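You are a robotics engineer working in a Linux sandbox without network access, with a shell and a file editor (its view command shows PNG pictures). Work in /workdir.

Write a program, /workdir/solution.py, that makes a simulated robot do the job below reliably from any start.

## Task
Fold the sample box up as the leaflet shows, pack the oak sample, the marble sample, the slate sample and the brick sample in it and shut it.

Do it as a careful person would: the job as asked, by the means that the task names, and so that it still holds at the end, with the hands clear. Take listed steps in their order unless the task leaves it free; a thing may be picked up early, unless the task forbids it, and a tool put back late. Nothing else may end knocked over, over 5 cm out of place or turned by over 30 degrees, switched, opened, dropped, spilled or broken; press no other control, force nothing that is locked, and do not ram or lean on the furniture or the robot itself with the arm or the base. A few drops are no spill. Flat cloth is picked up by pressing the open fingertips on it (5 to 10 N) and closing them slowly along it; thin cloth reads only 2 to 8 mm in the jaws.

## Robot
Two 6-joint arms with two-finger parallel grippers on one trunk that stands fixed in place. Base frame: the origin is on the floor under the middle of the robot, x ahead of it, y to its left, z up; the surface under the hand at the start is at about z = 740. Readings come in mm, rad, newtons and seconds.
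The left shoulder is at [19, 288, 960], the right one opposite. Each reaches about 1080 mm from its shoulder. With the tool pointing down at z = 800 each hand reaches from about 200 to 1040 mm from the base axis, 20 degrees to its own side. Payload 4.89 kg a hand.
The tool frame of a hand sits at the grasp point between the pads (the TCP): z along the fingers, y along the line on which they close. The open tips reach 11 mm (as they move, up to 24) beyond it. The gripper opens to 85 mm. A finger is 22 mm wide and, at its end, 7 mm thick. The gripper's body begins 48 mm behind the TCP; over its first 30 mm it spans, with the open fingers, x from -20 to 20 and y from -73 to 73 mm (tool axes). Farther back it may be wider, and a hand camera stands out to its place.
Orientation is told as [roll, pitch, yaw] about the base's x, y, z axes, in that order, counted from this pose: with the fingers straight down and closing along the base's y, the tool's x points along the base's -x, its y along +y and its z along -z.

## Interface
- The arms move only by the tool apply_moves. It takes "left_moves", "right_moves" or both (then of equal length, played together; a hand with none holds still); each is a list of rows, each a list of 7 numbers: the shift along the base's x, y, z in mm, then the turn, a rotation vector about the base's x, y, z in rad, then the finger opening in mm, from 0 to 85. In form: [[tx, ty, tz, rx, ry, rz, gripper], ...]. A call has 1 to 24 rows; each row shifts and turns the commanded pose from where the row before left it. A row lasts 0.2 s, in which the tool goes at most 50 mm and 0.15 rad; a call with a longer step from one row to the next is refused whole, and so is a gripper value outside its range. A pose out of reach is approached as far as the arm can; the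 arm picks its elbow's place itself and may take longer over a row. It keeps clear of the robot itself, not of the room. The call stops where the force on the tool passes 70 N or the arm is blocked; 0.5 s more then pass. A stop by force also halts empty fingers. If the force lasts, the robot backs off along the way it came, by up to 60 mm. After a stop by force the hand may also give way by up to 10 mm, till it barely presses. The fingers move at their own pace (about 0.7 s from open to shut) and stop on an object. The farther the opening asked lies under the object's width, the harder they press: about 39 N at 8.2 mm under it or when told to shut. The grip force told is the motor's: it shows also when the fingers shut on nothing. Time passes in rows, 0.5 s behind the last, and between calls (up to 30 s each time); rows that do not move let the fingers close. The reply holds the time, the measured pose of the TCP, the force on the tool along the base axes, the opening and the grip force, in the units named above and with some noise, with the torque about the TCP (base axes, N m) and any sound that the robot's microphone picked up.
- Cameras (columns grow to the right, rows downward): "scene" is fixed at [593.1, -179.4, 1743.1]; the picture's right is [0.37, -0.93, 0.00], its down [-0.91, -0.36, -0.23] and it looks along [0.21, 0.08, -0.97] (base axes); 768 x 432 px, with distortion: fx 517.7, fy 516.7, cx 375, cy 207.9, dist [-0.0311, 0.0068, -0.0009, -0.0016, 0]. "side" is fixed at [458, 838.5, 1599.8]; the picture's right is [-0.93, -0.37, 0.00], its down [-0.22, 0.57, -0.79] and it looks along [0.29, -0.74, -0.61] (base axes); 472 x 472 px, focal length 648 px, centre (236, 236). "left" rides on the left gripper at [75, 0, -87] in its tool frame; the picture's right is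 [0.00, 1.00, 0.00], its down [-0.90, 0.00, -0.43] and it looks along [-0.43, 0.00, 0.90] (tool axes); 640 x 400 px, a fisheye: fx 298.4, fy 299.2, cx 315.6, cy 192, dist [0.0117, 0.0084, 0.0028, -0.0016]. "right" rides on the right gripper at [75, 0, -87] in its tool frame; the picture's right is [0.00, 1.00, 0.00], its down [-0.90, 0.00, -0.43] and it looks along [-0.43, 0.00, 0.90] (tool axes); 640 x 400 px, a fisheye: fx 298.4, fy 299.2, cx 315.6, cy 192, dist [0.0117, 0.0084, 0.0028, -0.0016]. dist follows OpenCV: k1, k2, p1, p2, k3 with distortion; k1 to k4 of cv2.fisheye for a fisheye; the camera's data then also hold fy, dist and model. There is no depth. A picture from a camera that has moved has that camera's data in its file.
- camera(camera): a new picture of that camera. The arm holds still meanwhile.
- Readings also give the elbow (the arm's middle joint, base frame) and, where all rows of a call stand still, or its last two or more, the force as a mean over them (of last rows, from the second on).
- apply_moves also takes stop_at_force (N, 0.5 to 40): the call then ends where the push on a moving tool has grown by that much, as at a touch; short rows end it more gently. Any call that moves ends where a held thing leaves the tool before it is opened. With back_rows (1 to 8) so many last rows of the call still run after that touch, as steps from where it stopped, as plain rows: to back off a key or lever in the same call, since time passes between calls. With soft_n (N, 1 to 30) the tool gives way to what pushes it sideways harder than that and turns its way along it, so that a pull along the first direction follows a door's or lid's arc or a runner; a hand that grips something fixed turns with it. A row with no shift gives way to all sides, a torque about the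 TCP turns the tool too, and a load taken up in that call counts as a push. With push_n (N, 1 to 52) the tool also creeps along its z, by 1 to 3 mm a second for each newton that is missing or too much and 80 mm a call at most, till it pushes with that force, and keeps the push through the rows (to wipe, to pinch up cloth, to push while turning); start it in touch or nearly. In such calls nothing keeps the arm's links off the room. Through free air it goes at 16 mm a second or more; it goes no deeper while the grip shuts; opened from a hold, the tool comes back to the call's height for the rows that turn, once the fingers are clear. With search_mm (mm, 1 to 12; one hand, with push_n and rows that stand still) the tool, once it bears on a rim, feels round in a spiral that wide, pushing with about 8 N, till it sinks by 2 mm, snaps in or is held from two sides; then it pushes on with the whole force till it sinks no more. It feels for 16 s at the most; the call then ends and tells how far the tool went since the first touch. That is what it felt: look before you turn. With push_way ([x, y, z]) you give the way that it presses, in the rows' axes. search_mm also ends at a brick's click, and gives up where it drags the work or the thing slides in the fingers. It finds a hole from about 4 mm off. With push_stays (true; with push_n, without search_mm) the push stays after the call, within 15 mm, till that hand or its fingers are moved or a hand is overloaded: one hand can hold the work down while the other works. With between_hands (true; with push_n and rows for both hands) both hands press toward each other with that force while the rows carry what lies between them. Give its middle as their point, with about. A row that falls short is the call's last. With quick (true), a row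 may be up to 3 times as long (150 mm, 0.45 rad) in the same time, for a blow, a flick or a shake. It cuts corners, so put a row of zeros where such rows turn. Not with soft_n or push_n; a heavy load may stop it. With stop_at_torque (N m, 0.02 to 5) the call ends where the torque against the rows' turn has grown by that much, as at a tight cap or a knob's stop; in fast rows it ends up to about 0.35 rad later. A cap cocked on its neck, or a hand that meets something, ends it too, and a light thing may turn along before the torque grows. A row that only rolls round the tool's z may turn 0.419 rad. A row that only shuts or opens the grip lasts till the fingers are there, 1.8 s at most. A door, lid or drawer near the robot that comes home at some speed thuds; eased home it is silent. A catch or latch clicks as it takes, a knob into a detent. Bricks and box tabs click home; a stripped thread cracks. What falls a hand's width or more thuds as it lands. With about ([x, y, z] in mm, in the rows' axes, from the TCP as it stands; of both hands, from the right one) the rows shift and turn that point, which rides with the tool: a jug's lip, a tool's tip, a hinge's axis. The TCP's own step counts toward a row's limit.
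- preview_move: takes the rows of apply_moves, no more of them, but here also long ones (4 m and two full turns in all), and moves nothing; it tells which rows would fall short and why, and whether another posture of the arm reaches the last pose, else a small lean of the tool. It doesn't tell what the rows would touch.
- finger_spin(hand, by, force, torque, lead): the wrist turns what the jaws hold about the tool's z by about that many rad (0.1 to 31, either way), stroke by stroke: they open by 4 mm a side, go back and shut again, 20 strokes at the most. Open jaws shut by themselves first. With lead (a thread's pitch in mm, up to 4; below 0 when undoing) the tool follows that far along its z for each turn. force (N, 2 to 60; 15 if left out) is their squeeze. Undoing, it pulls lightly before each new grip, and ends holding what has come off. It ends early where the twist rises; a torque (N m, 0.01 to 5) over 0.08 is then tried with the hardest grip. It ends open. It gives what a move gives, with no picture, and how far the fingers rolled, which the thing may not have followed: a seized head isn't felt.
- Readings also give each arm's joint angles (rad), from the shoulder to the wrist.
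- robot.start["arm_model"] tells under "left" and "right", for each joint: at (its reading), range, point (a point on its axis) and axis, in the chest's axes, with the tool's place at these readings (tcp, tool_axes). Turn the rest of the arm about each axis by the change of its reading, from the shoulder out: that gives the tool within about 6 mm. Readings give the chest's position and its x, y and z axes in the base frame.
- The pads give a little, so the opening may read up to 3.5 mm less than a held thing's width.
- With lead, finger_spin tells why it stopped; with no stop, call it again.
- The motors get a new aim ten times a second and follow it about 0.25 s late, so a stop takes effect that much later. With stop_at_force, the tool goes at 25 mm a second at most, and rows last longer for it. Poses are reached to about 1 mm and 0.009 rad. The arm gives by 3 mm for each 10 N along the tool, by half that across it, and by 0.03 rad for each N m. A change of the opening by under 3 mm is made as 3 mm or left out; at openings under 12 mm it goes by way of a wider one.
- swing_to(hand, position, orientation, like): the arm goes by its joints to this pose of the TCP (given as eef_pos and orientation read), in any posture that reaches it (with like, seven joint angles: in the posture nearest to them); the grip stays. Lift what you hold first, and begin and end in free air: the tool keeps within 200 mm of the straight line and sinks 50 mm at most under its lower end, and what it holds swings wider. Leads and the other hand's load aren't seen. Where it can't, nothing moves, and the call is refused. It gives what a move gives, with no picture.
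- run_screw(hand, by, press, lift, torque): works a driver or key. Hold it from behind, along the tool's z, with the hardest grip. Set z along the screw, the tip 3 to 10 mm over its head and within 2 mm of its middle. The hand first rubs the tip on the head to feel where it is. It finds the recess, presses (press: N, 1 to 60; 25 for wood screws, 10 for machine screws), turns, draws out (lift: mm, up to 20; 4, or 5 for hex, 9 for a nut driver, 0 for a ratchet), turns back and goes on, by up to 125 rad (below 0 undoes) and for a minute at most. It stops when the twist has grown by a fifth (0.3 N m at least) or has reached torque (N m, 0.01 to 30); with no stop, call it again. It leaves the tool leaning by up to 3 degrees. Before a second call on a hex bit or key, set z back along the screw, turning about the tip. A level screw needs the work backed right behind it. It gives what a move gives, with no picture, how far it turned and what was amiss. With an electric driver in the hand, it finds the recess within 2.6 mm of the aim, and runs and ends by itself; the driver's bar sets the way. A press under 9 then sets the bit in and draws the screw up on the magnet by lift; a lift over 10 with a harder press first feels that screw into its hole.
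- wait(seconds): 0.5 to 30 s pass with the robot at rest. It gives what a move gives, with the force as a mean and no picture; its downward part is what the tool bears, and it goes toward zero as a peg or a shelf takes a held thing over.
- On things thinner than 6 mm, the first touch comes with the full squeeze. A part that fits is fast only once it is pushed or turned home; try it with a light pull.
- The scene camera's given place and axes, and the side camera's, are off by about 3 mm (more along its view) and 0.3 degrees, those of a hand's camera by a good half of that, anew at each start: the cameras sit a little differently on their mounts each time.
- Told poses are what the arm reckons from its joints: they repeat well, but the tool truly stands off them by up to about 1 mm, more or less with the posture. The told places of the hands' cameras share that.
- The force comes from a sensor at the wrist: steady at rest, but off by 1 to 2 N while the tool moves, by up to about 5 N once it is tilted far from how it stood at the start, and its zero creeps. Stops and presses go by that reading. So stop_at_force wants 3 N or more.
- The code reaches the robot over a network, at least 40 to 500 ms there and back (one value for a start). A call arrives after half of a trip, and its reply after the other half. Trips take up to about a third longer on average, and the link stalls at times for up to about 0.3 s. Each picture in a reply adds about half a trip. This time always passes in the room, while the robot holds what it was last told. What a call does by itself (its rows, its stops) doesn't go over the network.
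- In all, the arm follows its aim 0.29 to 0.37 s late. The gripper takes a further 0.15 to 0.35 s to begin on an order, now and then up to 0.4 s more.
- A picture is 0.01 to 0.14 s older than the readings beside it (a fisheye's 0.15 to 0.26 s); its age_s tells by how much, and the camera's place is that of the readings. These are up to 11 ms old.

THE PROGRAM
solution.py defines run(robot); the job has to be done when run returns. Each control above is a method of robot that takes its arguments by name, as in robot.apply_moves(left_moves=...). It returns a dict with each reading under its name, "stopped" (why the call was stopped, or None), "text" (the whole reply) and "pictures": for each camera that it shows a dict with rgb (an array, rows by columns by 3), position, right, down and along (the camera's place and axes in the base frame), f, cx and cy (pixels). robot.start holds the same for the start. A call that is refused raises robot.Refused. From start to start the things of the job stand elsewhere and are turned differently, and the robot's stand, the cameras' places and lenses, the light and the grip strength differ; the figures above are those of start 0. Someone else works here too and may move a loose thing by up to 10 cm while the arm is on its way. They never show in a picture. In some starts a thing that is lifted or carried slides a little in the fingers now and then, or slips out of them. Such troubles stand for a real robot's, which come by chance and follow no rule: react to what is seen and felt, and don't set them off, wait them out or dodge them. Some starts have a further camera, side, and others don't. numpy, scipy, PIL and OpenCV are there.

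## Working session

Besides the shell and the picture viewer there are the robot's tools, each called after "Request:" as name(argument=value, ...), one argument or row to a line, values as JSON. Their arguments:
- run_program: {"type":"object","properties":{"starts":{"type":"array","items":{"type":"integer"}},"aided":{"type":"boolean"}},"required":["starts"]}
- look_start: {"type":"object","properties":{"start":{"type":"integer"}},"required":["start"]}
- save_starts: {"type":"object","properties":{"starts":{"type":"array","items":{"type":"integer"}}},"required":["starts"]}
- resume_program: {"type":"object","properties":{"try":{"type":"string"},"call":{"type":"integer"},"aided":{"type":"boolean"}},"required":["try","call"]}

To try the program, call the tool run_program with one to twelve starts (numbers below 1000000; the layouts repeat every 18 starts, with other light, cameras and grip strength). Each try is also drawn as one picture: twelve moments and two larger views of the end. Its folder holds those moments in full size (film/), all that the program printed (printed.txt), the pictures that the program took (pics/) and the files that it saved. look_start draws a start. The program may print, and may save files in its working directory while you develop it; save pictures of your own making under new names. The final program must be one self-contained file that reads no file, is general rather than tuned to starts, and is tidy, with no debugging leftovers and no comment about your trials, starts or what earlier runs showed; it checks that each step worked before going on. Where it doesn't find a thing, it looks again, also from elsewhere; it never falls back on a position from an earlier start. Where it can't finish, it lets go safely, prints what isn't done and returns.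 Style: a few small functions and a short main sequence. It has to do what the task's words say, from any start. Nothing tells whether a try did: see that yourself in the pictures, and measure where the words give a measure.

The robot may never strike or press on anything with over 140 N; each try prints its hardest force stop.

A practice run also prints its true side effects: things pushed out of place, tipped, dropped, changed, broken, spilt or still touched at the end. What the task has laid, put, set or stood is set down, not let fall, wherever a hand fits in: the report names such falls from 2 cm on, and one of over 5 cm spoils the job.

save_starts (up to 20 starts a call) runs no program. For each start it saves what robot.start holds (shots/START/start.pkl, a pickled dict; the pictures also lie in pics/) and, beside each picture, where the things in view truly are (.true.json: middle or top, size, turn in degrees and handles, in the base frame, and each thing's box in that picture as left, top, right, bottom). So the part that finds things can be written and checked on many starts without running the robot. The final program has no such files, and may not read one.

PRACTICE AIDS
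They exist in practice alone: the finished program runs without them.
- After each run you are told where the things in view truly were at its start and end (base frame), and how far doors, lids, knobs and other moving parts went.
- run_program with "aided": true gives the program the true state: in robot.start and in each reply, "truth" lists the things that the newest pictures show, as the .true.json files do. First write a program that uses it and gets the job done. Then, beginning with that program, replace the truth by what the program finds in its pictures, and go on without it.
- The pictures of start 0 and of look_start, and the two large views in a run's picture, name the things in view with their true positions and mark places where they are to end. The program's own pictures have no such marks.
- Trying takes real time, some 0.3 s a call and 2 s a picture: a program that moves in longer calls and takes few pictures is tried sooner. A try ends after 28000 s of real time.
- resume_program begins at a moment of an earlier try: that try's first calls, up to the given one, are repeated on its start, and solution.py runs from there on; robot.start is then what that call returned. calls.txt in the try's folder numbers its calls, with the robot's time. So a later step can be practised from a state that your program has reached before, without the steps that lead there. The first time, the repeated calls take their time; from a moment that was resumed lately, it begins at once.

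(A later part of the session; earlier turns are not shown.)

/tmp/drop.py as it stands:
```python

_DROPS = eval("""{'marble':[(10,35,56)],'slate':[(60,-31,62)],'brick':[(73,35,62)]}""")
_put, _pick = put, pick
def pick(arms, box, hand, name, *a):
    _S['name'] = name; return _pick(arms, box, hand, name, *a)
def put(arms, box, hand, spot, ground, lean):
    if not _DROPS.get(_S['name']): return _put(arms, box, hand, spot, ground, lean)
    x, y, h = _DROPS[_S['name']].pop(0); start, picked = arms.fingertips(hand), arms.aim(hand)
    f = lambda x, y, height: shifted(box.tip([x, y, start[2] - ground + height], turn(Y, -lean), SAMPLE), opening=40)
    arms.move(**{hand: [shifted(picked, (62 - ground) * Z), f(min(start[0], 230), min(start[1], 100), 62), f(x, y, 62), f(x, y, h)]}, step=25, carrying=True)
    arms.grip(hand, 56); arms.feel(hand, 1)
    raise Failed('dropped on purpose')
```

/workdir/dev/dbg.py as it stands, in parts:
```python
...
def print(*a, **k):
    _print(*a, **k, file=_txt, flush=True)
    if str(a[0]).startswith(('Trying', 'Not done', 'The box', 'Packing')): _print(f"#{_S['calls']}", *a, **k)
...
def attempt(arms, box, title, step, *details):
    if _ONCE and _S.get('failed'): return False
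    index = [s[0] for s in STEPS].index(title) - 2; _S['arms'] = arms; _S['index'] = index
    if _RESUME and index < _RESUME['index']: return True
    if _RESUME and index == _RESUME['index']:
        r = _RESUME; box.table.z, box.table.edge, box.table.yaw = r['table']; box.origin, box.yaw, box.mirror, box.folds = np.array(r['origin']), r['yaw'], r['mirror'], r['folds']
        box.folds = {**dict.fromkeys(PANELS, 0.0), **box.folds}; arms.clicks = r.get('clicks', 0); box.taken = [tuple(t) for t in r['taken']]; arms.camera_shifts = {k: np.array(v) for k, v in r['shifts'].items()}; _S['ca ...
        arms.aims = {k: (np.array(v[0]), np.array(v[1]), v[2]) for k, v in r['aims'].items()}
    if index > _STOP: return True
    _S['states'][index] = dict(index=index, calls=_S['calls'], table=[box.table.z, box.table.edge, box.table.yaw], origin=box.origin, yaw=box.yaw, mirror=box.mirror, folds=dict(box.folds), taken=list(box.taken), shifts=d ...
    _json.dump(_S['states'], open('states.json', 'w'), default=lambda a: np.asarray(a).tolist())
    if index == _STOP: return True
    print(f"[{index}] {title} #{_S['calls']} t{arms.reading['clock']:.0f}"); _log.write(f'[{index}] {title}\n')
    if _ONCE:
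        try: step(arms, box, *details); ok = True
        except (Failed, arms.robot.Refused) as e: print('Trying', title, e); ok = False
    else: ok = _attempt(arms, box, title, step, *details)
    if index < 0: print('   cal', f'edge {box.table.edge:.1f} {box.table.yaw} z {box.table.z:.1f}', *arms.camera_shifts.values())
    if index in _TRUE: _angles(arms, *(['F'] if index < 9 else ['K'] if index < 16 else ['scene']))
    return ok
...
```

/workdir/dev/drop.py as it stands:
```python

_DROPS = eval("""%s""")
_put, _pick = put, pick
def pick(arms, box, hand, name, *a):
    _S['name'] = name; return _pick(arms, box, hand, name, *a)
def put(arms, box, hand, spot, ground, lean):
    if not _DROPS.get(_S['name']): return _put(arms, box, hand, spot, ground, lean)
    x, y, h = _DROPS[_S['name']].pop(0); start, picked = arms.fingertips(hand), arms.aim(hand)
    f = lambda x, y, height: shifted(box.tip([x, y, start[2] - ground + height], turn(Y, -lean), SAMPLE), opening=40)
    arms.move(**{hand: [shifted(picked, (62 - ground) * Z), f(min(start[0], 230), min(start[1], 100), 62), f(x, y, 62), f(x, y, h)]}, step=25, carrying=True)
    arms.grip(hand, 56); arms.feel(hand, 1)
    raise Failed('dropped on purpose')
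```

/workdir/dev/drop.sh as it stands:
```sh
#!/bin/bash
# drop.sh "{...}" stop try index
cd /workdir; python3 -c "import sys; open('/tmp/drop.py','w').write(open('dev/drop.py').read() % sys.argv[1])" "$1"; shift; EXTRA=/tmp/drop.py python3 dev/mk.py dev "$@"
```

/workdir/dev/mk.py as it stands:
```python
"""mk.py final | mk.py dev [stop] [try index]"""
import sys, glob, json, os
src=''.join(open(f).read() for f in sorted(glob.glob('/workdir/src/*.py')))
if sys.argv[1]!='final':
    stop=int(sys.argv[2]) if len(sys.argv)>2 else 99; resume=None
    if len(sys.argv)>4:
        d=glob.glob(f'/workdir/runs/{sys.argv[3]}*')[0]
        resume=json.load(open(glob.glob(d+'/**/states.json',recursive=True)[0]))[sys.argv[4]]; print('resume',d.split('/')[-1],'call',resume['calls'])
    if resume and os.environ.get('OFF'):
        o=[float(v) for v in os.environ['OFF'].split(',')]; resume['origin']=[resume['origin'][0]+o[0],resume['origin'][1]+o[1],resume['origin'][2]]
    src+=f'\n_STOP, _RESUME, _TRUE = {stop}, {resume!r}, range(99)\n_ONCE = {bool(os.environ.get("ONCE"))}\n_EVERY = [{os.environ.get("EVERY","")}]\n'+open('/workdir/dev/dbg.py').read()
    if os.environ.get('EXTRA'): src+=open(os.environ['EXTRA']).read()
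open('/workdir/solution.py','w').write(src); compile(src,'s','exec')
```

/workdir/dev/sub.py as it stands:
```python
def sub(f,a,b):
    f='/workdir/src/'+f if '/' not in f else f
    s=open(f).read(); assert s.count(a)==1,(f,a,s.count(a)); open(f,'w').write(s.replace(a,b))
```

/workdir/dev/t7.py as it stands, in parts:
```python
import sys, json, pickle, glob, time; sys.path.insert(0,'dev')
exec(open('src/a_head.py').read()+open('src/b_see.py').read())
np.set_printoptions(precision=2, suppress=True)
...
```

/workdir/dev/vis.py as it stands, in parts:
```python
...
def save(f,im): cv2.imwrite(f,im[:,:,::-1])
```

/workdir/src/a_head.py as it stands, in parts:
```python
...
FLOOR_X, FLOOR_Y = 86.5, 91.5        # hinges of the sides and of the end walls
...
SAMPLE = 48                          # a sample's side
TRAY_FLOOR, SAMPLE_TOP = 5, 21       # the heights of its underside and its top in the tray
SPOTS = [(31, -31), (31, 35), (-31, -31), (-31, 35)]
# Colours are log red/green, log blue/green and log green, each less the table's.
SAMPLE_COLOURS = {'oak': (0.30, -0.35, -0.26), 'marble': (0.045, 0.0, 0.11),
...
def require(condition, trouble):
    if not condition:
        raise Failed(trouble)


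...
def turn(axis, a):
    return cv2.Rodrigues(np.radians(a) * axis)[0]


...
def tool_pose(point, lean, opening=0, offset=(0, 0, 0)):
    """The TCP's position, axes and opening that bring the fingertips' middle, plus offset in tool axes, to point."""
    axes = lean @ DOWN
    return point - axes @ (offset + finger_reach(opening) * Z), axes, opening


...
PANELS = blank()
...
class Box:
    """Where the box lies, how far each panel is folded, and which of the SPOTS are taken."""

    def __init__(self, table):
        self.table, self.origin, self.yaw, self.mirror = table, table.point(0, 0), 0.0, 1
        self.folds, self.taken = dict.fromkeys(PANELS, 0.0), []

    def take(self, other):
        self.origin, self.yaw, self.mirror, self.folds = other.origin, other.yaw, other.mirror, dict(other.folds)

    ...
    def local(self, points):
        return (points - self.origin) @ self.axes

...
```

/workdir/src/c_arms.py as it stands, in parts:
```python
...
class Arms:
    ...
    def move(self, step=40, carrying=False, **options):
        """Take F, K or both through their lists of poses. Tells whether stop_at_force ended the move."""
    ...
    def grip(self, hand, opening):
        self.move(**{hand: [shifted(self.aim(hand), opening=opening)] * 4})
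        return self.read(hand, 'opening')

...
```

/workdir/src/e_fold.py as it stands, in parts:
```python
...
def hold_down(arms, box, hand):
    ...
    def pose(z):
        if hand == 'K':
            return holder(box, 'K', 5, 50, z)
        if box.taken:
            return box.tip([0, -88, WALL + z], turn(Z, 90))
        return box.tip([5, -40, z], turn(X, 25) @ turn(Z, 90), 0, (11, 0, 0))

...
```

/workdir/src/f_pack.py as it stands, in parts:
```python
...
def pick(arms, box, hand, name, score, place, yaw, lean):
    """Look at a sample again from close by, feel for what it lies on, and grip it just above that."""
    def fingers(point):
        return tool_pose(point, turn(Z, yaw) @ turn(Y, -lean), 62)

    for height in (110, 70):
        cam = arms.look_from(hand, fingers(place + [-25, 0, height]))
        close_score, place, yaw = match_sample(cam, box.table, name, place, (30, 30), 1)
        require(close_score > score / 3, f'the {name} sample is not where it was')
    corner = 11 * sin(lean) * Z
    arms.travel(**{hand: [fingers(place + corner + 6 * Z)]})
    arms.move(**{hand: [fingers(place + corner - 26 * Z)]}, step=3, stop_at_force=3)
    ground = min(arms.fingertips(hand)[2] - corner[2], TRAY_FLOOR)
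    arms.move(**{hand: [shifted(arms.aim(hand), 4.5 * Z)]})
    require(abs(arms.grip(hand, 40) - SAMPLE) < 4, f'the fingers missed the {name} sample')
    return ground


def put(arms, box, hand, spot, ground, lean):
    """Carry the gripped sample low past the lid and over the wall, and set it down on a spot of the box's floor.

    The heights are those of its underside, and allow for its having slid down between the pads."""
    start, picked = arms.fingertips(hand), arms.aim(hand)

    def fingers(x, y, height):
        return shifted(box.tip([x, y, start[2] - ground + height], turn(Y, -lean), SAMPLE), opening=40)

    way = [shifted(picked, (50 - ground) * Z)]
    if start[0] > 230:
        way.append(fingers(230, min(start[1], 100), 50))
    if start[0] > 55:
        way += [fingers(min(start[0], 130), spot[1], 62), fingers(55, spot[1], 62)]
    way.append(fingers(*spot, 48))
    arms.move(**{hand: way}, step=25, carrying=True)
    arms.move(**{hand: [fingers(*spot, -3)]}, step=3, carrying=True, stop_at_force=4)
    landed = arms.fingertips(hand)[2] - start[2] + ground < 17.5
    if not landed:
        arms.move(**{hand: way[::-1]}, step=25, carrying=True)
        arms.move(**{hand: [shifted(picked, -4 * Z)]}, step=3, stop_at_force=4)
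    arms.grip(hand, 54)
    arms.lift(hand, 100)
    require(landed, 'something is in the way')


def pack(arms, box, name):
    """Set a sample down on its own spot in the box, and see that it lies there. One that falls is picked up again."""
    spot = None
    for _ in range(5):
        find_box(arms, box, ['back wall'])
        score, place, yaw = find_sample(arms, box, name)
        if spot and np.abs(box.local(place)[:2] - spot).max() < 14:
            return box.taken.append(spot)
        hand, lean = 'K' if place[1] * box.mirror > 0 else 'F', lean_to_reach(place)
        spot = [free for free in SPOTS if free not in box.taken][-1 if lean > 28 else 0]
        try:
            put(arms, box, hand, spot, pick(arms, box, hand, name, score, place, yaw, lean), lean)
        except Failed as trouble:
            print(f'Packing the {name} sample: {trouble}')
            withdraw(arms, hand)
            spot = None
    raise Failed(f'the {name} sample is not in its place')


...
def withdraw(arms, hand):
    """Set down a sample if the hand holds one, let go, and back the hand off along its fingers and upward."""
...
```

```bash
cd /workdir; grep -E "oak|marble|slate|brick" runs/066_start901237/log.txt | cut -c1-100 | sed -n '14,44p';  awk '$1+0>=283 && $1+0<=353' runs/066_start901237/moves.txt | sed -E 's/\|F \[-2[0-9][0-9][^|]*\|/|/; s/\|K \[-2[0-9][^|]*$//' | grep -E "g(48|62|54|4[0-9])" | cut -c1-100; python3 - <<'E'
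from PIL import Image
import glob
fs=[f for f in sorted(glob.glob('/workdir/runs/066_start901237/pics/*_scene.png'))][7:]
fs=fs[:20:2]
print([f[-13:-10] for f in fs])
W=Image.new('RGB',(5*300,2*300))
for i,n in enumerate(fs[:10]):
    W.paste(Image.open(n).convert('RGB').crop((315,190,465,340)).resize((300,300)),((i%5)*300,(i//5)*300))
W.save('/workdir/v/drop066.png')
E
```

```text
   marble#254 0.93 [ 722.  -107.9] -3
[18] pack the slate sample #254 t584
   slate#258 0.42 [1006.4 -125.8] -3
   slate#260 0.47 [1005.  -125.2] -1
   slate#262 0.47 [1004.6 -124.6] -1
Packing the slate sample: dropped on purpose
   slate#275 0.17 [ 735.7 -113.5] -9
   slate#278 0.17 [ 734.  -108.5] -3
   slate#281 0.16 [ 734.  -108.5] -3
   slate#288 0.17 [ 735.7 -113.5] -9
   slate#290 0.21 [ 732.5 -108.7] -3
   slate#292 0.23 [ 737.1 -109.4] -3
Packing the slate sample: something is in the way
   slate#308 0.18 [ 736.2 -110.5] -9
   slate#311 0.19 [ 733.8 -111.5] -3
   slate#314 0.17 [ 733.8 -111.5] -3
   slate#321 0.18 [ 736.2 -110.5] -9
   slate#323 0.22 [ 732.7 -110.8] -3
   slate#325 0.24 [ 734.3 -110.2] 1
   slate#338 0.22 [755.4 -43.6] -3
   slate#340 0.19 [730.  -42.4] 1
   slate#342 0.22 [729.5 -42.8] -1
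Packing the slate sample: something is in the way
   slate#358 0.23 [755.4 -43.6] -3
   slate#360 0.18 [731.  -43.6] -1
   slate#362 0.22 [729.5 -44. ] -1
Packing the slate sample: something is in the way
Trying to pack the slate sample: the slate sample is not in its place
   slate#379 0.25 [755.3 -46.6] -3
   slate#381 0.17 [730.8 -45.6] -1
   slate#383 0.23 [729.4 -46. ] -1
289 670.3 apply_moves |F [ 14.6 -37.2 130.2] F[ 0.3  0.5 -1.2] g62.5 
291 673.0 apply_moves |F [ 11.1 -32.4  91. ] F[-0.1  0.1 -1.1] g62.5 
293 676.2 apply_moves |F [ 40.4 -33.2  28.4] F[ 0.3  0.9 -0.9] g62.5 
294 678.8 apply_moves |F [ 40.4 -33.1   4.9] F[0.3 0.1 0.3] g62.5 
295 679.7 apply_moves |F [ 40.4 -32.9   9.1] F[ 0.2  0.5 -1.2] g62.5 
296 681.8 apply_moves |F [ 40.9 -33.    6.3] F[ 0.   1.1 -1.2] g48.5 
297 683.5 apply_moves |F [30.2 35.3 51.2] F[ 0.5  0.6 -2.7] g48.5 
298 686.5 apply_moves |F [30.8 34.9 22.8] F[ 0.1  0.4 -2.6] g48.5 
299 688.2 apply_moves |F [ 41.  -33.1  53.6] F[ 0.2 -0.  -2.9] g48.5 
300 692.6 apply_moves |F [ 41.4 -33.    6.4] F[-0.1  0.6 -2.6] g48.0 
301 694.5 apply_moves |F [ 41.2 -33.    7.7] F[-0.3  0.8 -0.7] g54.5 
302 695.8 apply_moves |F [ 40.5 -32.9 107.9] F[ 0.6  0.3 -1.6] g54.5 
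303 697.1 apply_moves |F [ 32.3 -33.  156.6] F[ 1.1  0.4 -1.1] g54.5 
304 698.2 apply_moves |F [ 32.3 -32.7 210. ] F[ 0.4  0.6 -1.5] g54.5 
322 752.9 apply_moves |F [ 14.8 -34.2 131.1] F[ 0.6 -0.4 -1. ] g62.5 
324 755.6 apply_moves |F [ 11.9 -35.2  91.6] F[ 0.3  0.2 -0.9] g62.5 
326 757.9 apply_moves |F [ 37.4 -32.8  29.1] F[ 0.7  1.  -0.4] g62.5 
327 760.6 apply_moves |F [ 37.2 -33.1   4.8] F[0.3 0.6 0.3] g62.5 
328 761.5 apply_moves |F [ 37.3 -33.1   9.1] F[ 0.6  1.  -1.1] g62.5 
329 763.4 apply_moves |F [ 38.1 -33.1   6.7] F[ 1.   0.8 -0.5] g48.5 
330 765.0 apply_moves |F [31.7 35.2 52.5] F[ 0.3 -0.1 -2.8] g48.5 
331 769.3 apply_moves |F [31.7 34.9  6.8] F[ 0.4  0.5 -2.6] g48.5 
332 771.2 apply_moves |F [31.5 34.9  7.9] F[ 0.2  0.3 -0.5] g54.5 
333 772.5 apply_moves |F [ 31.6  35.  107.9] F[ 0.6  0.5 -0.4] g54.5 
334 773.7 apply_moves |F [ 31.3  34.9 209.7] F[ 0.5  0.1 -1.2] g54.5 
339 784.8 apply_moves |F [ 34.5  32.3 130.6] F[ 0.5 -0.9 -0.7] g62.0 
341 787.5 apply_moves |F [ 8.8 33.2 90.4] F[ 0.8  0.4 -0.8] g62.0 
343 790.0 apply_moves |F [33.9 32.6 28.4] F[ 0.2  0.7 -1.6] g62.0 
344 792.7 apply_moves |F [32.8 33.8  5. ] F[0.1 0.4 0.5] g62.0 
345 793.6 apply_moves |F [32.6 33.7  9.1] F[ 0.7  0.6 -0.6] g62.0 
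346 795.7 apply_moves |F [33.2 33.9  6.4] F[ 0.8  0.1 -0.3] g48.0 
347 797.0 apply_moves |F [31.3 34.8 51.6] F[ 1.   0.6 -3.1] g48.0 
348 800.1 apply_moves |F [31.4 35.  22.3] F[ 0.8  0.2 -2.6] g48.0 
349 801.4 apply_moves |F [33.3 33.5 52.7] F[ 0.7  0.5 -3.1] g48.0 
350 805.6 apply_moves |F [33.7 33.8  6.3] F[ 0.4  0.6 -3.1] g48.0 
351 807.5 apply_moves |F [33.  33.4  7.4] F[ 0.1  0.7 -1. ] g54.5 
352 808.8 apply_moves |F [ 32.7  33.6 107.4] F[ 1.2  0.4 -1.4] g54.5 
353 810.1 apply_moves |F [ 24.   34.2 156.7] F[ 0.5  0.5 -1.1] g54.5 
['283', '301', '305', '323', '356', '372', '389', '409', '430', '450']
```

View /workdir/v/drop066.png

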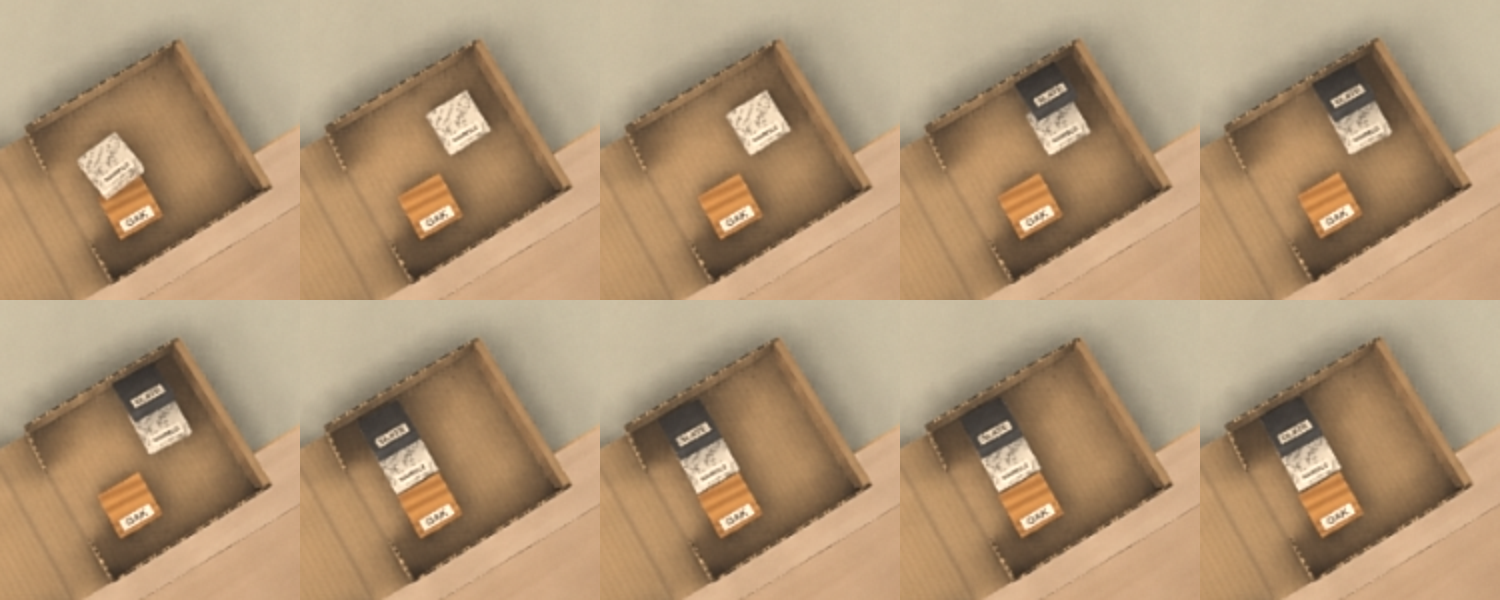

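```bash
cd /workdir && python3 - <<'E'
import sys; sys.path.insert(0,'dev')
from sub import sub
sub('f_pack.py','''    """Look at a sample again from close by, feel for what it lies on, and grip it just above that."""
    def fingers(point):
        return tool_pose(point, turn(Z, yaw) @ turn(Y, -lean), 62)
''','''    """Look at a sample again from close by, feel for what it lies on, and grip it just above that.

    One that has fallen into the box may lie on another, so there the fingers first try above the packed ones."""
    def fingers(point):
        return tool_pose(point, turn(Z, yaw) @ turn(Y, -lean), 62)

    def gripped():
        return abs(arms.grip(hand, 40) - SAMPLE) < 4
''')
sub('f_pack.py','''    arms.move(**{hand: [fingers(place + corner - 26 * Z)]}, step=3, stop_at_force=3)
''','''    if box.local(place)[0] < FLOOR_X:
        if gripped():
            return TRAY_FLOOR
        arms.grip(hand, 62)
    arms.move(**{hand: [fingers(place + corner - 26 * Z)]}, step=3, stop_at_force=3)
''')
sub('f_pack.py',"require(abs(arms.grip(hand, 40) - SAMPLE) < 4, f'the fingers missed the {name} sample')","require(gripped(), f'the fingers missed the {name} sample')")
sub('f_pack.py',"fingers(*spot, -3)]}","fingers(*spot, -12)]}")
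E
dev/drop.sh "{'marble':[(10,35,56)],'slate':[(60,-31,62)],'brick':[(73,35,62)]}" 99 058_start901237 16
```

```text
resume 058_start901237 call 194
```

Request:
resume_program(
  try="058_start901237",
  call=194,
)

```text
start 901237: the program ran to its end; ended at 1120 s after 347 calls; force stops 0; side effects: none; picture: runs/067_start901237/film.png
truly, at the start (base frame, mm): sample box middle [796.0, -89.0, 741.0], turned 15.0 degrees; oak sample middle [1008.0, 34.0, 753.0], turned -87.0 degrees; sample box inside top [796.0, -88.0, 743.0], turned 15.0 degrees; marble sample middle [1008.0, -45.0, 753.0], turned -94.0 degrees; slate sample middle [1008.0, -124.0, 753.0], turned -92.0 degrees; brick sample middle [1008.0, -203.0, 753.0], turned -85.0 degrees; sample box left front ear middle [724.0, -226.0, 741.0], turned to 0.0 degrees (shut 90.0, open 0.0); sample box inner wall middle [838.0, -240.0, 741.0], turned to 0.0 degrees (shut 90.0, open 0.0); sample box left lid wing middle [644.0, 97.0, 741.0], turned to 0.0 degrees (shut 90.0, open 0.0); sample box wall top middle [832.0, -219.0, 741.0], turned to 0.0 degrees (shut 90.0, open 0.0); sample box front wall middle [826.0, -197.0, 741.0], turned to -0.0 degrees (shut 90.0, open 0.0); sample box lid flap middle [712.0, 218.0, 741.0], turned to 0.0 degrees (shut 90.0, open 0.0); sample box lid middle [739.0, 120.0, 741.0], turned to -0.0 degrees (shut 90.0, open 0.0); sample box left side middle [694.0, -117.0, 741.0], turned to 0.0 degrees (shut 90.0, open 0.0); sample box left back ear middle [665.0, -11.0, 741.0], turned to 0.0 degrees (shut 90.0, open 0.0); sample box right front ear middle [928.0, -170.0, 741.0], turned to 0.0 degrees (shut 90.0, open 0.0)
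truly, at the end (base frame, mm): sample box middle [749.0, -89.0, 741.0], turned 3.0 degrees; oak sample middle [709.0, -54.0, 751.0], turned -87.0 degrees; sample box inside top [749.0, -88.0, 743.0], turned 3.0 degrees; marble sample middle [763.0, -52.0, 751.0], turned -90.0 degrees; slate sample middle [794.0, -125.0, 751.0], turned -87.0 degrees; brick sample middle [1008.0, -204.0, 753.0], turned -85.0 degrees; sample box wall top middle [754.0, -178.0, 780.0], turned to 92.2 degrees (shut 90.0, open 0.0); sample box inner wall middle [754.0, -174.0, 761.0], turned to 86.7 degrees (shut 90.0, open 0.0); sample box front wall middle [754.0, -181.0, 761.0], turned to 89.2 degrees (shut 90.0, open 0.0); sample box right side middle [836.0, -85.0, 761.0], turned to 89.8 degrees (shut 90.0, open 0.0); sample box left front ear middle [692.0, -181.0, 761.0], turned to 89.5 degrees (shut 90.0, open 0.0); sample box left side middle [663.0, -94.0, 761.0], turned to 89.8 degrees (shut 90.0, open 0.0); sample box right back ear middle [809.0, 4.0, 761.0], turned to 86.0 degrees (shut 90.0, open 0.0); sample box left back ear middle [680.0, -4.0, 761.0], turned to 89.7 degrees (shut 90.0, open 0.0); sample box back wall middle [743.0, 21.0, 746.0], turned to 12.8 degrees (shut 90.0, open 0.0); sample box right lid wing middle [826.0, 130.0, 780.0], turned to 66.2 degrees (shut 90.0, open 0.0)
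truly, parts that move: sample box left front ear turns from 90 (shut) to 0 (open) degrees: 0 at the start, 0 to 91.1 on the way, 89.5 at the end; sample box inner wall turns from 90 (shut) to 0 (open) degrees: 0 at the start, 0 to 90.3 on the way, 86.7 at the end; sample box left lid wing turns from 90 (shut) to 0 (open) degrees: 0 at the start, 0 to 65.7 on the way, 65.6 at the end; sample box wall top turns from 90 (shut) to 0 (open) degrees: 0 at the start, 0 to 95.2 on the way, 92.2 at the end; sample box front wall turns from 90 (shut) to 0 (open) degrees: -0 at the start, -0 to 90.8 on the way, 89.2 at the end; sample box lid flap turns from 90 (shut) to 0 (open) degrees: 0 at the start, 0 to 64.2 on the way, 64 at the end; sample box lid turns from 90 (shut) to 0 (open) degrees: -0 at the start, -2.5 to -0 on the way, -2 at the end; sample box left side turns from 90 (shut) to 0 (open) degrees: 0 at the start, 0 to 89.8 on the way, 89.8 at the end
#231 Packing the marble sample: dropped on purpose
#267 Packing the slate sample: dropped on purpose
#315 Packing the slate sample: the fingers missed the slate sample
#331 Packing the slate sample: the fingers missed the slate sample
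#347 Packing the slate sample: the fingers missed the slate sample
#348 Trying to pack the slate sample: the slate sample is not in its place
#364 Packing the slate sample: the fingers missed the slate sample
#380 Packing the slate sample: the fingers missed the slate sample
#396 Packing the slate sample: the fingers missed the slate sample
#412 Packing the slate sample: the fingers missed the slate sample
#428 Packing the slate sample: the fingers missed the slate sample
#429 Trying to pack the slate sample: the slate sample is not in its place
#451 Packing the slate sample: something is in the way
#473 Packing the slate sample: something is in the way
#495 Packing the slate sample: something is in the way
#517 Packing the slate sample: something is in the way
#539 Packing the slate sample: something is in the way
#540 Trying to pack the slate sample: the slate sample is not in its place
#541 Not done: pack the slate sample; pack the brick sample; raise the lid; tuck the wings in; tuck the flap in; push the box onto the table
```

```bash
cd /workdir; grep -E "oak|marble|slate|brick|fit#" runs/067_start901237/log.txt | cut -c1-100 | sed -n '20,50p';  awk '($1+0>=285 && $1+0<=316) || ($1+0>=436 && $1+0<=452)' runs/067_start901237/moves.txt | sed -E 's/\|F \[-[23][0-9][0-9][^|]*\|/|/; s/\|K \[-[23][0-9][^|]*$//' | grep -E "g(39|62|61|5[0-9]|4[0-9])" | cut -c1-100; python3 - <<'E'
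from PIL import Image
import glob
fs=[f for f in sorted(glob.glob('/workdir/runs/067_start901237/pics/*_scene.png'))][7:]
fs=fs[:16:2]+fs[-12::10]
print([f[-13:-10] for f in fs])
W=Image.new('RGB',(5*300,2*300))
for i,n in enumerate(fs[:10]):
    W.paste(Image.open(n).convert('RGB').crop((305,170,475,340)).resize((300,300)),((i%5)*300,(i//5)*300))
W.save('/workdir/v/drop067.png')
E
```

```text
[18] pack the slate sample #252 t582
   fit#254 q0.97 [695.5 -76.5   0.3]  bw7
   slate#256 0.42 [1006.4 -125.8] -3
   slate#258 0.47 [1005.  -125.2] -1
   slate#260 0.50 [1004.6 -124.6] -1
Packing the slate sample: dropped on purpose
   fit#271 q0.96 [695.3 -76.2   0.2]  bw7
   slate#273 0.14 [ 736.2 -110.5] -9
   slate#276 0.15 [ 736.2 -110.5] -9
   slate#279 0.14 [ 736.2 -110.5] -9
   slate#286 0.14 [ 736.2 -110.5] -9
   slate#288 0.16 [ 734.8 -109.8] -5
   slate#290 0.16 [ 736.4 -109.3] -3
   fit#303 q0.97 [705.3 -76.5   4. ]  bw7
   slate#305 0.57 [ 752.1 -122.2] 3
   slate#307 0.47 [ 751.6 -121.7] 3
   slate#309 0.46 [ 751.2 -121.1] 3
Packing the slate sample: the fingers missed the slate sample
   fit#319 q0.96 [709.8 -79.4   3.8]  bw8
   slate#321 0.50 [ 758.1 -121.9] 3
   slate#323 0.48 [ 756.7 -122.4] 3
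   slate#325 0.44 [ 756.2 -121.9] 3
Packing the slate sample: the fingers missed the slate sample
   fit#335 q0.96 [714.4 -80.2   3.6]  bw8
   slate#337 0.56 [ 761.1 -121.7] 3
   slate#339 0.52 [ 760.7 -123.2] 3
   slate#341 0.49 [ 760.3 -122.6] 3
Packing the slate sample: the fingers missed the slate sample
Trying to pack the slate sample: the slate sample is not in its place
   fit#352 q0.96 [720.5 -82.1   3.3]  bw8
   slate#354 0.57 [ 767.2 -124.4] 3
287 666.2 apply_moves |F [ 16.  -33.7 130.5] F[-0.1  0.4 -0.9] g62.5 
289 669.0 apply_moves |F [ 13.8 -33.8  91.4] F[ 0.2  0.2 -0.6] g62.5 
291 671.3 apply_moves |F [ 41.  -33.2  29.3] F[ 0.2  1.1 -0.5] g62.5 
292 673.2 apply_moves |F [ 41.6 -33.2  25.2] F[ 0.1  0.6 -0.1] g40.5 
293 675.1 apply_moves |F [ 40.9 -33.1  29.3] F[ 0.4  0.3 -0.5] g62.5 
294 677.8 apply_moves |F [ 41.  -33.1   5.2] F[0.9 0.7 0. ] g62.5 
295 678.6 apply_moves |F [ 41.1 -33.    9.3] F[ 0.   0.1 -0.8] g62.5 
296 680.7 apply_moves |F [ 41.2 -33.    7.2] F[0.9 0.9 0.6] g48.5 
297 682.4 apply_moves |F [30.8 35.1 51.9] F[ 0.1  0.4 -1.8] g48.5 
298 686.6 apply_moves |F [31.8 35.2  7.3] F[ 0.2  0.9 -0.3] g48.5 
299 688.3 apply_moves |F [31.6 35.2  8.4] F[ 0.4  0.5 -0.5] g54.5 
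300 689.6 apply_moves |F [ 31.2  35.1 108.8] F[ 0.5  0.3 -1.3] g54.5 
301 690.9 apply_moves |F [ 30.6  34.8 209.5] F[ 0.4  0.3 -0.7] g54.5 
306 701.7 apply_moves |F [ 19.3 -47.2 131.1] F[ 0.3  0.7 -0.8] g62.5 
308 704.4 apply_moves |F [ 19.1 -47.4  91.4] F[ 0.5  0.6 -1. ] g62.5 
311 708.7 apply_moves |F [ 44.8 -50.4  35.9] F[-3.7 -6.8 20.6] g41.5 
312 711.4 apply_moves |F [ 44.3 -49.8  39.7] F[0.7 1.9 0.2] g61.5 
313 712.4 apply_moves |F [ 43.2 -48.4  38. ] F[ 0.9  0.4 -1.2] g61.5 
314 713.3 apply_moves |F [ 42.7 -47.6  42.6] F[ 0.3  0.1 -1.6] g61.5 
315 715.2 apply_moves |F [ 43.5 -47.6  38.7] F[ 0.8  0.3 -1.4] g39.5 
316 716.6 apply_moves |F [ 34.8 -46.1 128.6] F[ 0.   0.5 -0.9] g39.5 
436 920.1 apply_moves |F [ 16.  -40.1 131.9] F[ 0.3  0.5 -1.2] g62.0 
438 922.8 apply_moves |F [ 16.1 -40.5  91.3] F[ 0.1  0.5 -0.6] g62.0 
440 925.2 apply_moves |F [ 40.8 -42.3  34.4] F[-3.3  1.2  9.4] g62.5 
441 927.0 apply_moves |F [ 41.4 -42.4  25.4] F[ 0.2  0.9 -1.4] g40.5 
442 928.9 apply_moves |F [ 40.7 -42.3  29.5] F[ 0.5  1.6 -1.3] g62.5 
443 931.7 apply_moves |F [ 41.2 -42.7   4.9] F[ 0.   0.2 -0.2] g62.5 
444 932.6 apply_moves |F [ 41.1 -42.6   9.1] F[-0.1 -0.3 -1.7] g62.5 
445 934.5 apply_moves |F [ 41.6 -42.6   6.4] F[ 0.1 -0.1 -1.3] g48.0 
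446 936.3 apply_moves |F [30.9 34.9 50.6] F[ 0.2  0.4 -2.4] g48.0 
447 939.5 apply_moves |F [31.1 34.8 22.4] F[ 0.   0.2 -0.7] g48.0 
448 941.4 apply_moves |F [ 41.2 -43.2  54.1] F[-0.1  0.9 -2.3] g48.0 
449 945.9 apply_moves |F [ 41.2 -42.8   6.2] F[ 0.4 -0.2 -0.9] g48.0 
450 947.8 apply_moves |F [ 41.  -42.8   7.3] F[ 0.4  0.2 -0.7] g54.0 
451 949.0 apply_moves |F [ 41.2 -42.9 107.3] F[ 1.1 -0.1 -1.7] g54.0 
452 950.3 apply_moves |F [ 31.7 -42.8 156.6] F[ 0.2  0.1 -1.5] g54.0 
['283', '298', '302', '319', '350', '366', '382', '399', '463', '568']
```

View /workdir/v/drop067.png

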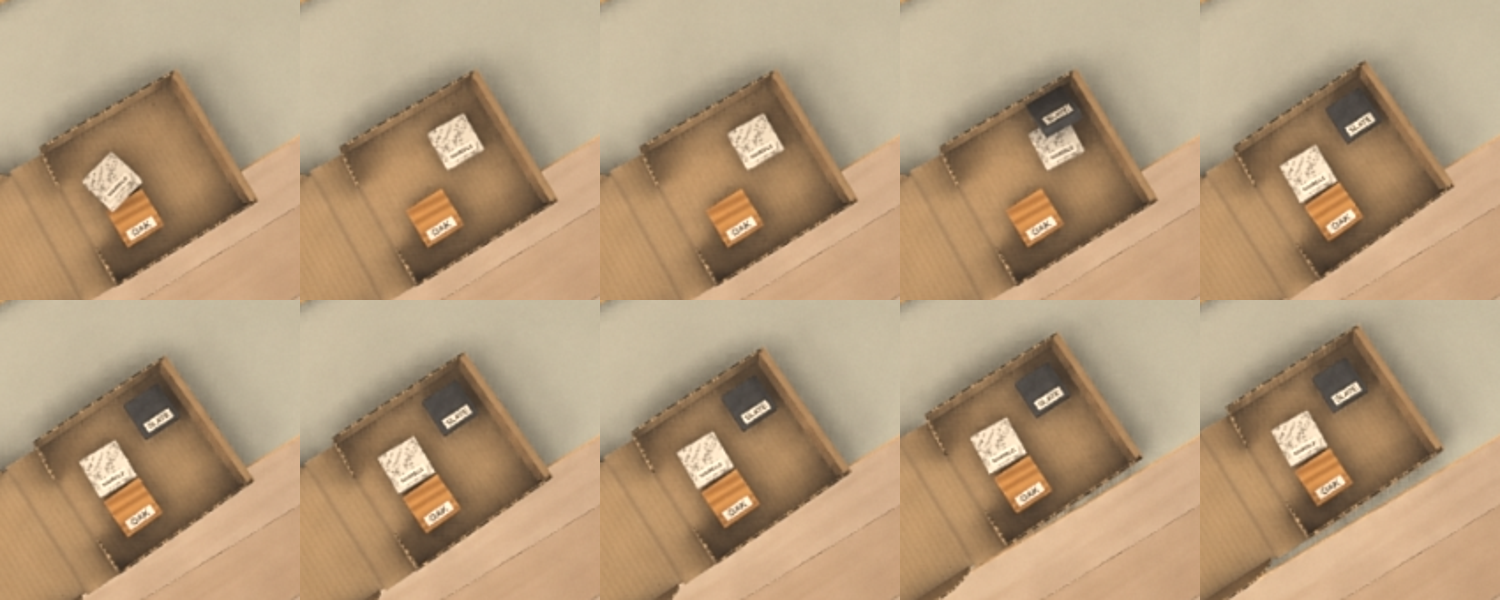

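```bash
cd /workdir && python3 - <<'E'
import sys; sys.path.insert(0,'dev')
from sub import sub
sub('f_pack.py','''    """Look at a sample again from close by, feel for what it lies on, and grip it just above that.

    One that has fallen into the box may lie on another, so there the fingers first try above the packed ones."""
    def fingers(point):
        return tool_pose(point, turn(Z, yaw) @ turn(Y, -lean), 62)

    def gripped():
        return abs(arms.grip(hand, 40) - SAMPLE) < 4
''','''    """Look at a sample again from close by, feel for what it lies on, and grip it just above that."""
    def fingers(point):
        return tool_pose(point, turn(Z, yaw) @ turn(Y, -lean), 62)
''')
sub('f_pack.py','''    if box.local(place)[0] < FLOOR_X:
        if gripped():
            return TRAY_FLOOR
        arms.grip(hand, 62)
''','')
sub('f_pack.py',"require(gripped(), f'the fingers missed the {name} sample')","require(abs(arms.grip(hand, 40) - SAMPLE) < 4, f'the fingers missed the {name} sample')")
sub('f_pack.py',"fingers(*spot, -12)]}","fingers(*spot, -3)]}")
sub('f_pack.py','''        spot = [free for free in SPOTS if free not in box.taken][-1 if lean > 28 else 0]
        try:
            put(arms, box, hand, spot, pick(arms, box, hand, name, score, place, yaw, lean), lean)
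        except Failed as trouble:
            print(f'Packing the {name} sample: {trouble}')
            withdraw(arms, hand)
            spot = None
''','''        try:
            ground = pick(arms, box, hand, name, score, place, yaw, lean)
            put(arms, box, hand, spot, ground, min(lean, MOST_LEAN_IN_BOX))
            set_down = True
        except Failed as trouble:
            print(f'Packing the {name} sample: {trouble}')
            withdraw(arms, hand)
            set_down = False
''')
sub('f_pack.py','''    spot = None
    for _ in range(5):''','''    spot, set_down = SPOTS[box.packed], False
    for _ in range(5):''')
sub('f_pack.py','''        if spot and np.abs(box.local(place)[:2] - spot).max() < 14:
            return box.taken.append(spot)
''','''        if set_down and np.abs(box.local(place)[:2] - spot).max() < 14:
            box.packed += 1
            return
''')
sub('a_head.py',"SPOTS = [(31, -31), (31, 35), (-31, -31), (-31, 35)]\n","SPOTS = [(-31, -31), (-31, 35), (31, -31), (31, 35)]    # near ones first: no sample is carried over another\nMOST_LEAN_IN_BOX = 28                # with more, the hand's camera would come down on the near side\n")
sub('a_head.py','and which of the SPOTS are taken','and how many samples are in it')
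sub('a_head.py','self.folds, self.taken = dict.fromkeys(PANELS, 0.0), []','self.folds, self.packed = dict.fromkeys(PANELS, 0.0), 0')
sub('e_fold.py','if box.taken:','if box.packed:')
E
sed -i "s/box.taken = \[tuple(t) for t in r\['taken'\]\]/box.packed = r['taken'] if isinstance(r['taken'], int) else len(r['taken'])/; s/taken=list(box.taken)/taken=box.packed/" dev/dbg.py; grep -n "taken" src/*.py; dev/drop.sh "{'oak':[(10,-31,56)],'marble':[(80,35,62)],'slate':[(70,-31,62)],'brick':[(76,35,62)]}" 99 058_start901237 16
```

```text
src/c_arms.py:131:        """A picture taken with the hand's camera at a point of the box frame."""
resume 058_start901237 call 194
```

Request:
resume_program(
  try="058_start901237",
  call=194,
)

```text
start 901237: the program ran to its end; ended at 947 s after 224 calls; force stops 0; side effects: oak sample was let fall 5 cm into its place; picture: runs/068_start901237/film.png
truly, at the start (base frame, mm): sample box middle [796.0, -89.0, 741.0], turned 15.0 degrees; oak sample middle [1008.0, 34.0, 753.0], turned -87.0 degrees; sample box inside top [796.0, -88.0, 743.0], turned 15.0 degrees; marble sample middle [1008.0, -45.0, 753.0], turned -94.0 degrees; slate sample middle [1008.0, -124.0, 753.0], turned -92.0 degrees; brick sample middle [1008.0, -203.0, 753.0], turned -85.0 degrees; sample box left front ear middle [724.0, -226.0, 741.0], turned to 0.0 degrees (shut 90.0, open 0.0); sample box inner wall middle [838.0, -240.0, 741.0], turned to 0.0 degrees (shut 90.0, open 0.0); sample box left lid wing middle [644.0, 97.0, 741.0], turned to 0.0 degrees (shut 90.0, open 0.0); sample box wall top middle [832.0, -219.0, 741.0], turned to 0.0 degrees (shut 90.0, open 0.0); sample box front wall middle [826.0, -197.0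, 741.0], turned to -0.0 degrees (shut 90.0, open 0.0); sample box lid flap middle [712.0, 218.0, 741.0], turned to 0.0 degrees (shut 90.0, open 0.0); sample box lid middle [739.0, 120.0, 741.0], turned to -0.0 degrees (shut 90.0, open 0.0); sample box left side middle [694.0, -117.0, 741.0], turned to 0.0 degrees (shut 90.0, open 0.0); sample box left back ear middle [665.0, -11.0, 741.0], turned to 0.0 degrees (shut 90.0, open 0.0); sample box right front ear middle [928.0, -170.0, 741.0], turned to 0.0 degrees (shut 90.0, open 0.0)
truly, at the end (base frame, mm): sample box middle [778.0, -76.0, 741.0], turned 3.0 degrees; oak sample middle [748.0, -109.0, 751.0], turned -89.0 degrees; sample box inside top [778.0, -74.0, 743.0], turned 3.0 degrees; marble sample middle [748.0, -43.0, 751.0], turned -87.0 degrees; slate sample middle [809.0, -106.0, 751.0], turned -88.0 degrees; brick sample middle [807.0, -40.0, 751.0], turned -87.0 degrees
truly, parts that move: sample box left front ear turns from 90 (shut) to 0 (open) degrees: 0 at the start, 0 to 90 on the way, 89.5 at the end; sample box inner wall turns from 90 (shut) to 0 (open) degrees: 0 at the start, 0 to 90.4 on the way, 90.4 at the end; sample box left lid wing turns from 90 (shut) to 0 (open) degrees: 0 at the start, 0 to 94.7 on the way, 87.1 at the end; sample box wall top turns from 90 (shut) to 0 (open) degrees: 0 at the start, 0 to 89.7 on the way, 88.6 at the end; sample box front wall turns from 90 (shut) to 0 (open) degrees: -0 at the start, -0 to 90.6 on the way, 89.2 at the end; sample box lid flap turns from 90 (shut) to 0 (open) degrees: 0 at the start, 0 to 99.6 on the way, 88.8 at the end; sample box lid turns from 90 (shut) to 0 (open) degrees: -0 at the start, -2.7 to 91.1 on the way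, 91.1 at the end; sample box left side turns from 90 (shut) to 0 (open) degrees: 0 at the start, 0 to 89.6 on the way, 89.6 at the end
#210 Packing the oak sample: dropped on purpose
#248 Packing the marble sample: dropped on purpose
#286 Packing the slate sample: dropped on purpose
#337 Packing the brick sample: dropped on purpose
#418 The box is folded, packed and shut.
```

```bash
cd /workdir && python3 - <<'E'
import sys; sys.path.insert(0,'dev')
from sub import sub
sub('f_pack.py',"way += [fingers(min(start[0], 130), spot[1], 62), fingers(55, spot[1], 62)]","way += [fingers(x, spot[1], height) for x, height in ((min(start[0], 130), 62), (55, 62), (42, 50))]")
E
python3 dev/mk.py final; sed -n '/^# -* packing/,/^# -* shutting/p' solution.py; sed -n 20,45p solution.py; awk 'length>120' solution.py
```

```text
# ---------------------------------------------------------------- packing

def open_lid_wide(arms, box):
    """Press the lid back, out of the way of the wrists."""
    def pose(a):
        return holder(box, 'K', 0, FLOOR_Y + 80 * cos(a), 2 * HALF + 80 * sin(a), 0)

    hold_down(arms, box, 'F')
    arms.travel(K=[pose(70), pose(box.folds['back wall'] + 8)])
    bend(arms, 'K', pose, box.folds['back wall'] + 8, 6, 45, 4)
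    arms.lift('K', 120)
    box.folds['back wall'] = 12
    locate(arms, box, ['back wall'], 'K', 385)
    require(box.folds['back wall'] < 28, 'the lid sprang up again')


def topple(arms, box):
    """Brush over the box just above its walls, to tip a sample flat that has come to stand on its edge in it."""
    way = [box.tip([x, 2, z], np.eye(3), 60) for x, z in ((105, 100), (105, 45), (15, 45), (15, 100))]
    arms.travel(F=way[:1])
    arms.move(F=way[1:], step=4, stop_at_force=6)


def find_sample(arms, box, name):
    """The score, place and yaw of a sample's top, wherever it is in reach. A tilted one matches less well."""
    for good in (GOOD_MATCH[name], GOOD_MATCH[name] / 2):
        for cam in arms.overviews():
            match = match_sample(cam, box.table, name, box.table.point(195, 0, SAMPLE_TOP), (200, 420), 3)
            if match[0] > good:
                return match
        topple(arms, box)
    raise Failed(f'the {name} sample is not to be seen')


def lean_to_reach(place):
    """How far the nearer hand's fingers have to point outward to reach a place on the table."""
    ahead = np.sqrt(880 ** 2 - (420 - abs(place[1])) ** 2)
    return np.clip(np.degrees(np.arcsin(np.clip((place[0] - 60 - ahead) / 260, 0, 1))), 10, 38)


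def pick(arms, box, hand, name, score, place, yaw, lean):
    """Look at a sample again from close by, feel for what it lies on, and grip it just above that."""
    def fingers(point):
        return tool_pose(point, turn(Z, yaw) @ turn(Y, -lean), 62)

    for height in (110, 70):
        cam = arms.look_from(hand, fingers(place + [-25, 0, height]))
        close_score, place, yaw = match_sample(cam, box.table, name, place, (30, 30), 1)
        require(close_score > score / 3, f'the {name} sample is not where it was')
    corner = 11 * sin(lean) * Z
    arms.travel(**{hand: [fingers(place + corner + 6 * Z)]})
    arms.move(**{hand: [fingers(place + corner - 26 * Z)]}, step=3, stop_at_force=3)
    ground = min(arms.fingertips(hand)[2] - corner[2], TRAY_FLOOR)
    arms.move(**{hand: [shifted(arms.aim(hand), 4.5 * Z)]})
    require(abs(arms.grip(hand, 40) - SAMPLE) < 4, f'the fingers missed the {name} sample')
    return ground


def put(arms, box, hand, spot, ground, lean):
    """Carry the gripped sample low past the lid and over the wall, and set it down on a spot of the box's floor.

    The heights are those of its underside, and allow for its having slid down between the pads."""
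    start, picked = arms.fingertips(hand), arms.aim(hand)

    def fingers(x, y, height):
        return shifted(box.tip([x, y, start[2] - ground + height], turn(Y, -lean), SAMPLE), opening=40)

    way = [shifted(picked, (50 - ground) * Z)]
    if start[0] > 230:
        way.append(fingers(230, min(start[1], 100), 50))
    if start[0] > 55:
        way += [fingers(x, spot[1], height) for x, height in ((min(start[0], 130), 62), (55, 62), (42, 50))]
    way.append(fingers(*spot, 48))
    arms.move(**{hand: way}, step=25, carrying=True)
    arms.move(**{hand: [fingers(*spot, -3)]}, step=3, carrying=True, stop_at_force=4)
    landed = arms.fingertips(hand)[2] - start[2] + ground < 17.5
    if not landed:
        arms.move(**{hand: way[::-1]}, step=25, carrying=True)
        arms.move(**{hand: [shifted(picked, -4 * Z)]}, step=3, stop_at_force=4)
    arms.grip(hand, 54)
    arms.lift(hand, 100)
    require(landed, 'something is in the way')


def pack(arms, box, name):
    """Set a sample down on its own spot in the box, and see that it lies there. One that falls is picked up again."""
    spot, set_down = SPOTS[box.packed], False
    for _ in range(5):
        find_box(arms, box, ['back wall'])
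        score, place, yaw = find_sample(arms, box, name)
        if set_down and np.abs(box.local(place)[:2] - spot).max() < 14:
            box.packed += 1
            return
        hand, lean = 'K' if place[1] * box.mirror > 0 else 'F', lean_to_reach(place)
        try:
            ground = pick(arms, box, hand, name, score, place, yaw, lean)
            put(arms, box, hand, spot, ground, min(lean, MOST_LEAN_IN_BOX))
            set_down = True
        except Failed as trouble:
            print(f'Packing the {name} sample: {trouble}')
            withdraw(arms, hand)
            set_down = False
    raise Failed(f'the {name} sample is not in its place')


# ---------------------------------------------------------------- shutting
END = {'F': -1, 'K': 1}              # the end of the box, along y, from which each hand works
SIDE = {'far': 1, 'near': -1}        # the box's sides, along x

HALF = 1.35                          # half the thickness of the card
FLOOR_X, FLOOR_Y = 86.5, 91.5        # hinges of the sides and of the end walls
WALL, WALL_TOP, LID, LID_X = 39.1, 6.7, 172.8, 82.3    # from hinge to hinge
NOTCH = {'F': (84, -146.5), 'K': (82.3, 302)}          # where a fingertip catches the blank's outline
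WORK_DEPTH, WORK_Y = 43, -75         # where the floor's middle is to lie: behind the edge, and toward K
GOOD_FIT = 0.7

SAMPLE = 48                          # a sample's side
TRAY_FLOOR, SAMPLE_TOP = 5, 21       # the heights of its underside and its top in the tray
SPOTS = [(-31, -31), (-31, 35), (31, -31), (31, 35)]    # near ones first: no sample is carried over another
MOST_LEAN_IN_BOX = 28                # with more, the hand's camera would come down on the near side
# Colours are log red/green, log blue/green and log green, each less the table's.
SAMPLE_COLOURS = {'oak': (0.30, -0.35, -0.26), 'marble': (0.045, 0.0, 0.11),
                  'slate': (0.02, 0.05, -0.77), 'brick': (0.47, -0.10, -0.66)}
LABEL_COLOUR = (0.045, 0.0, 0.1)
COLOUR_SCALE = (2.5, 2.5, 1)
GOOD_MATCH = {'oak': 0.2, 'marble': 0.65, 'slate': 0.22, 'brick': 0.2}


class Failed(Exception):
    """A step did not work."""
```

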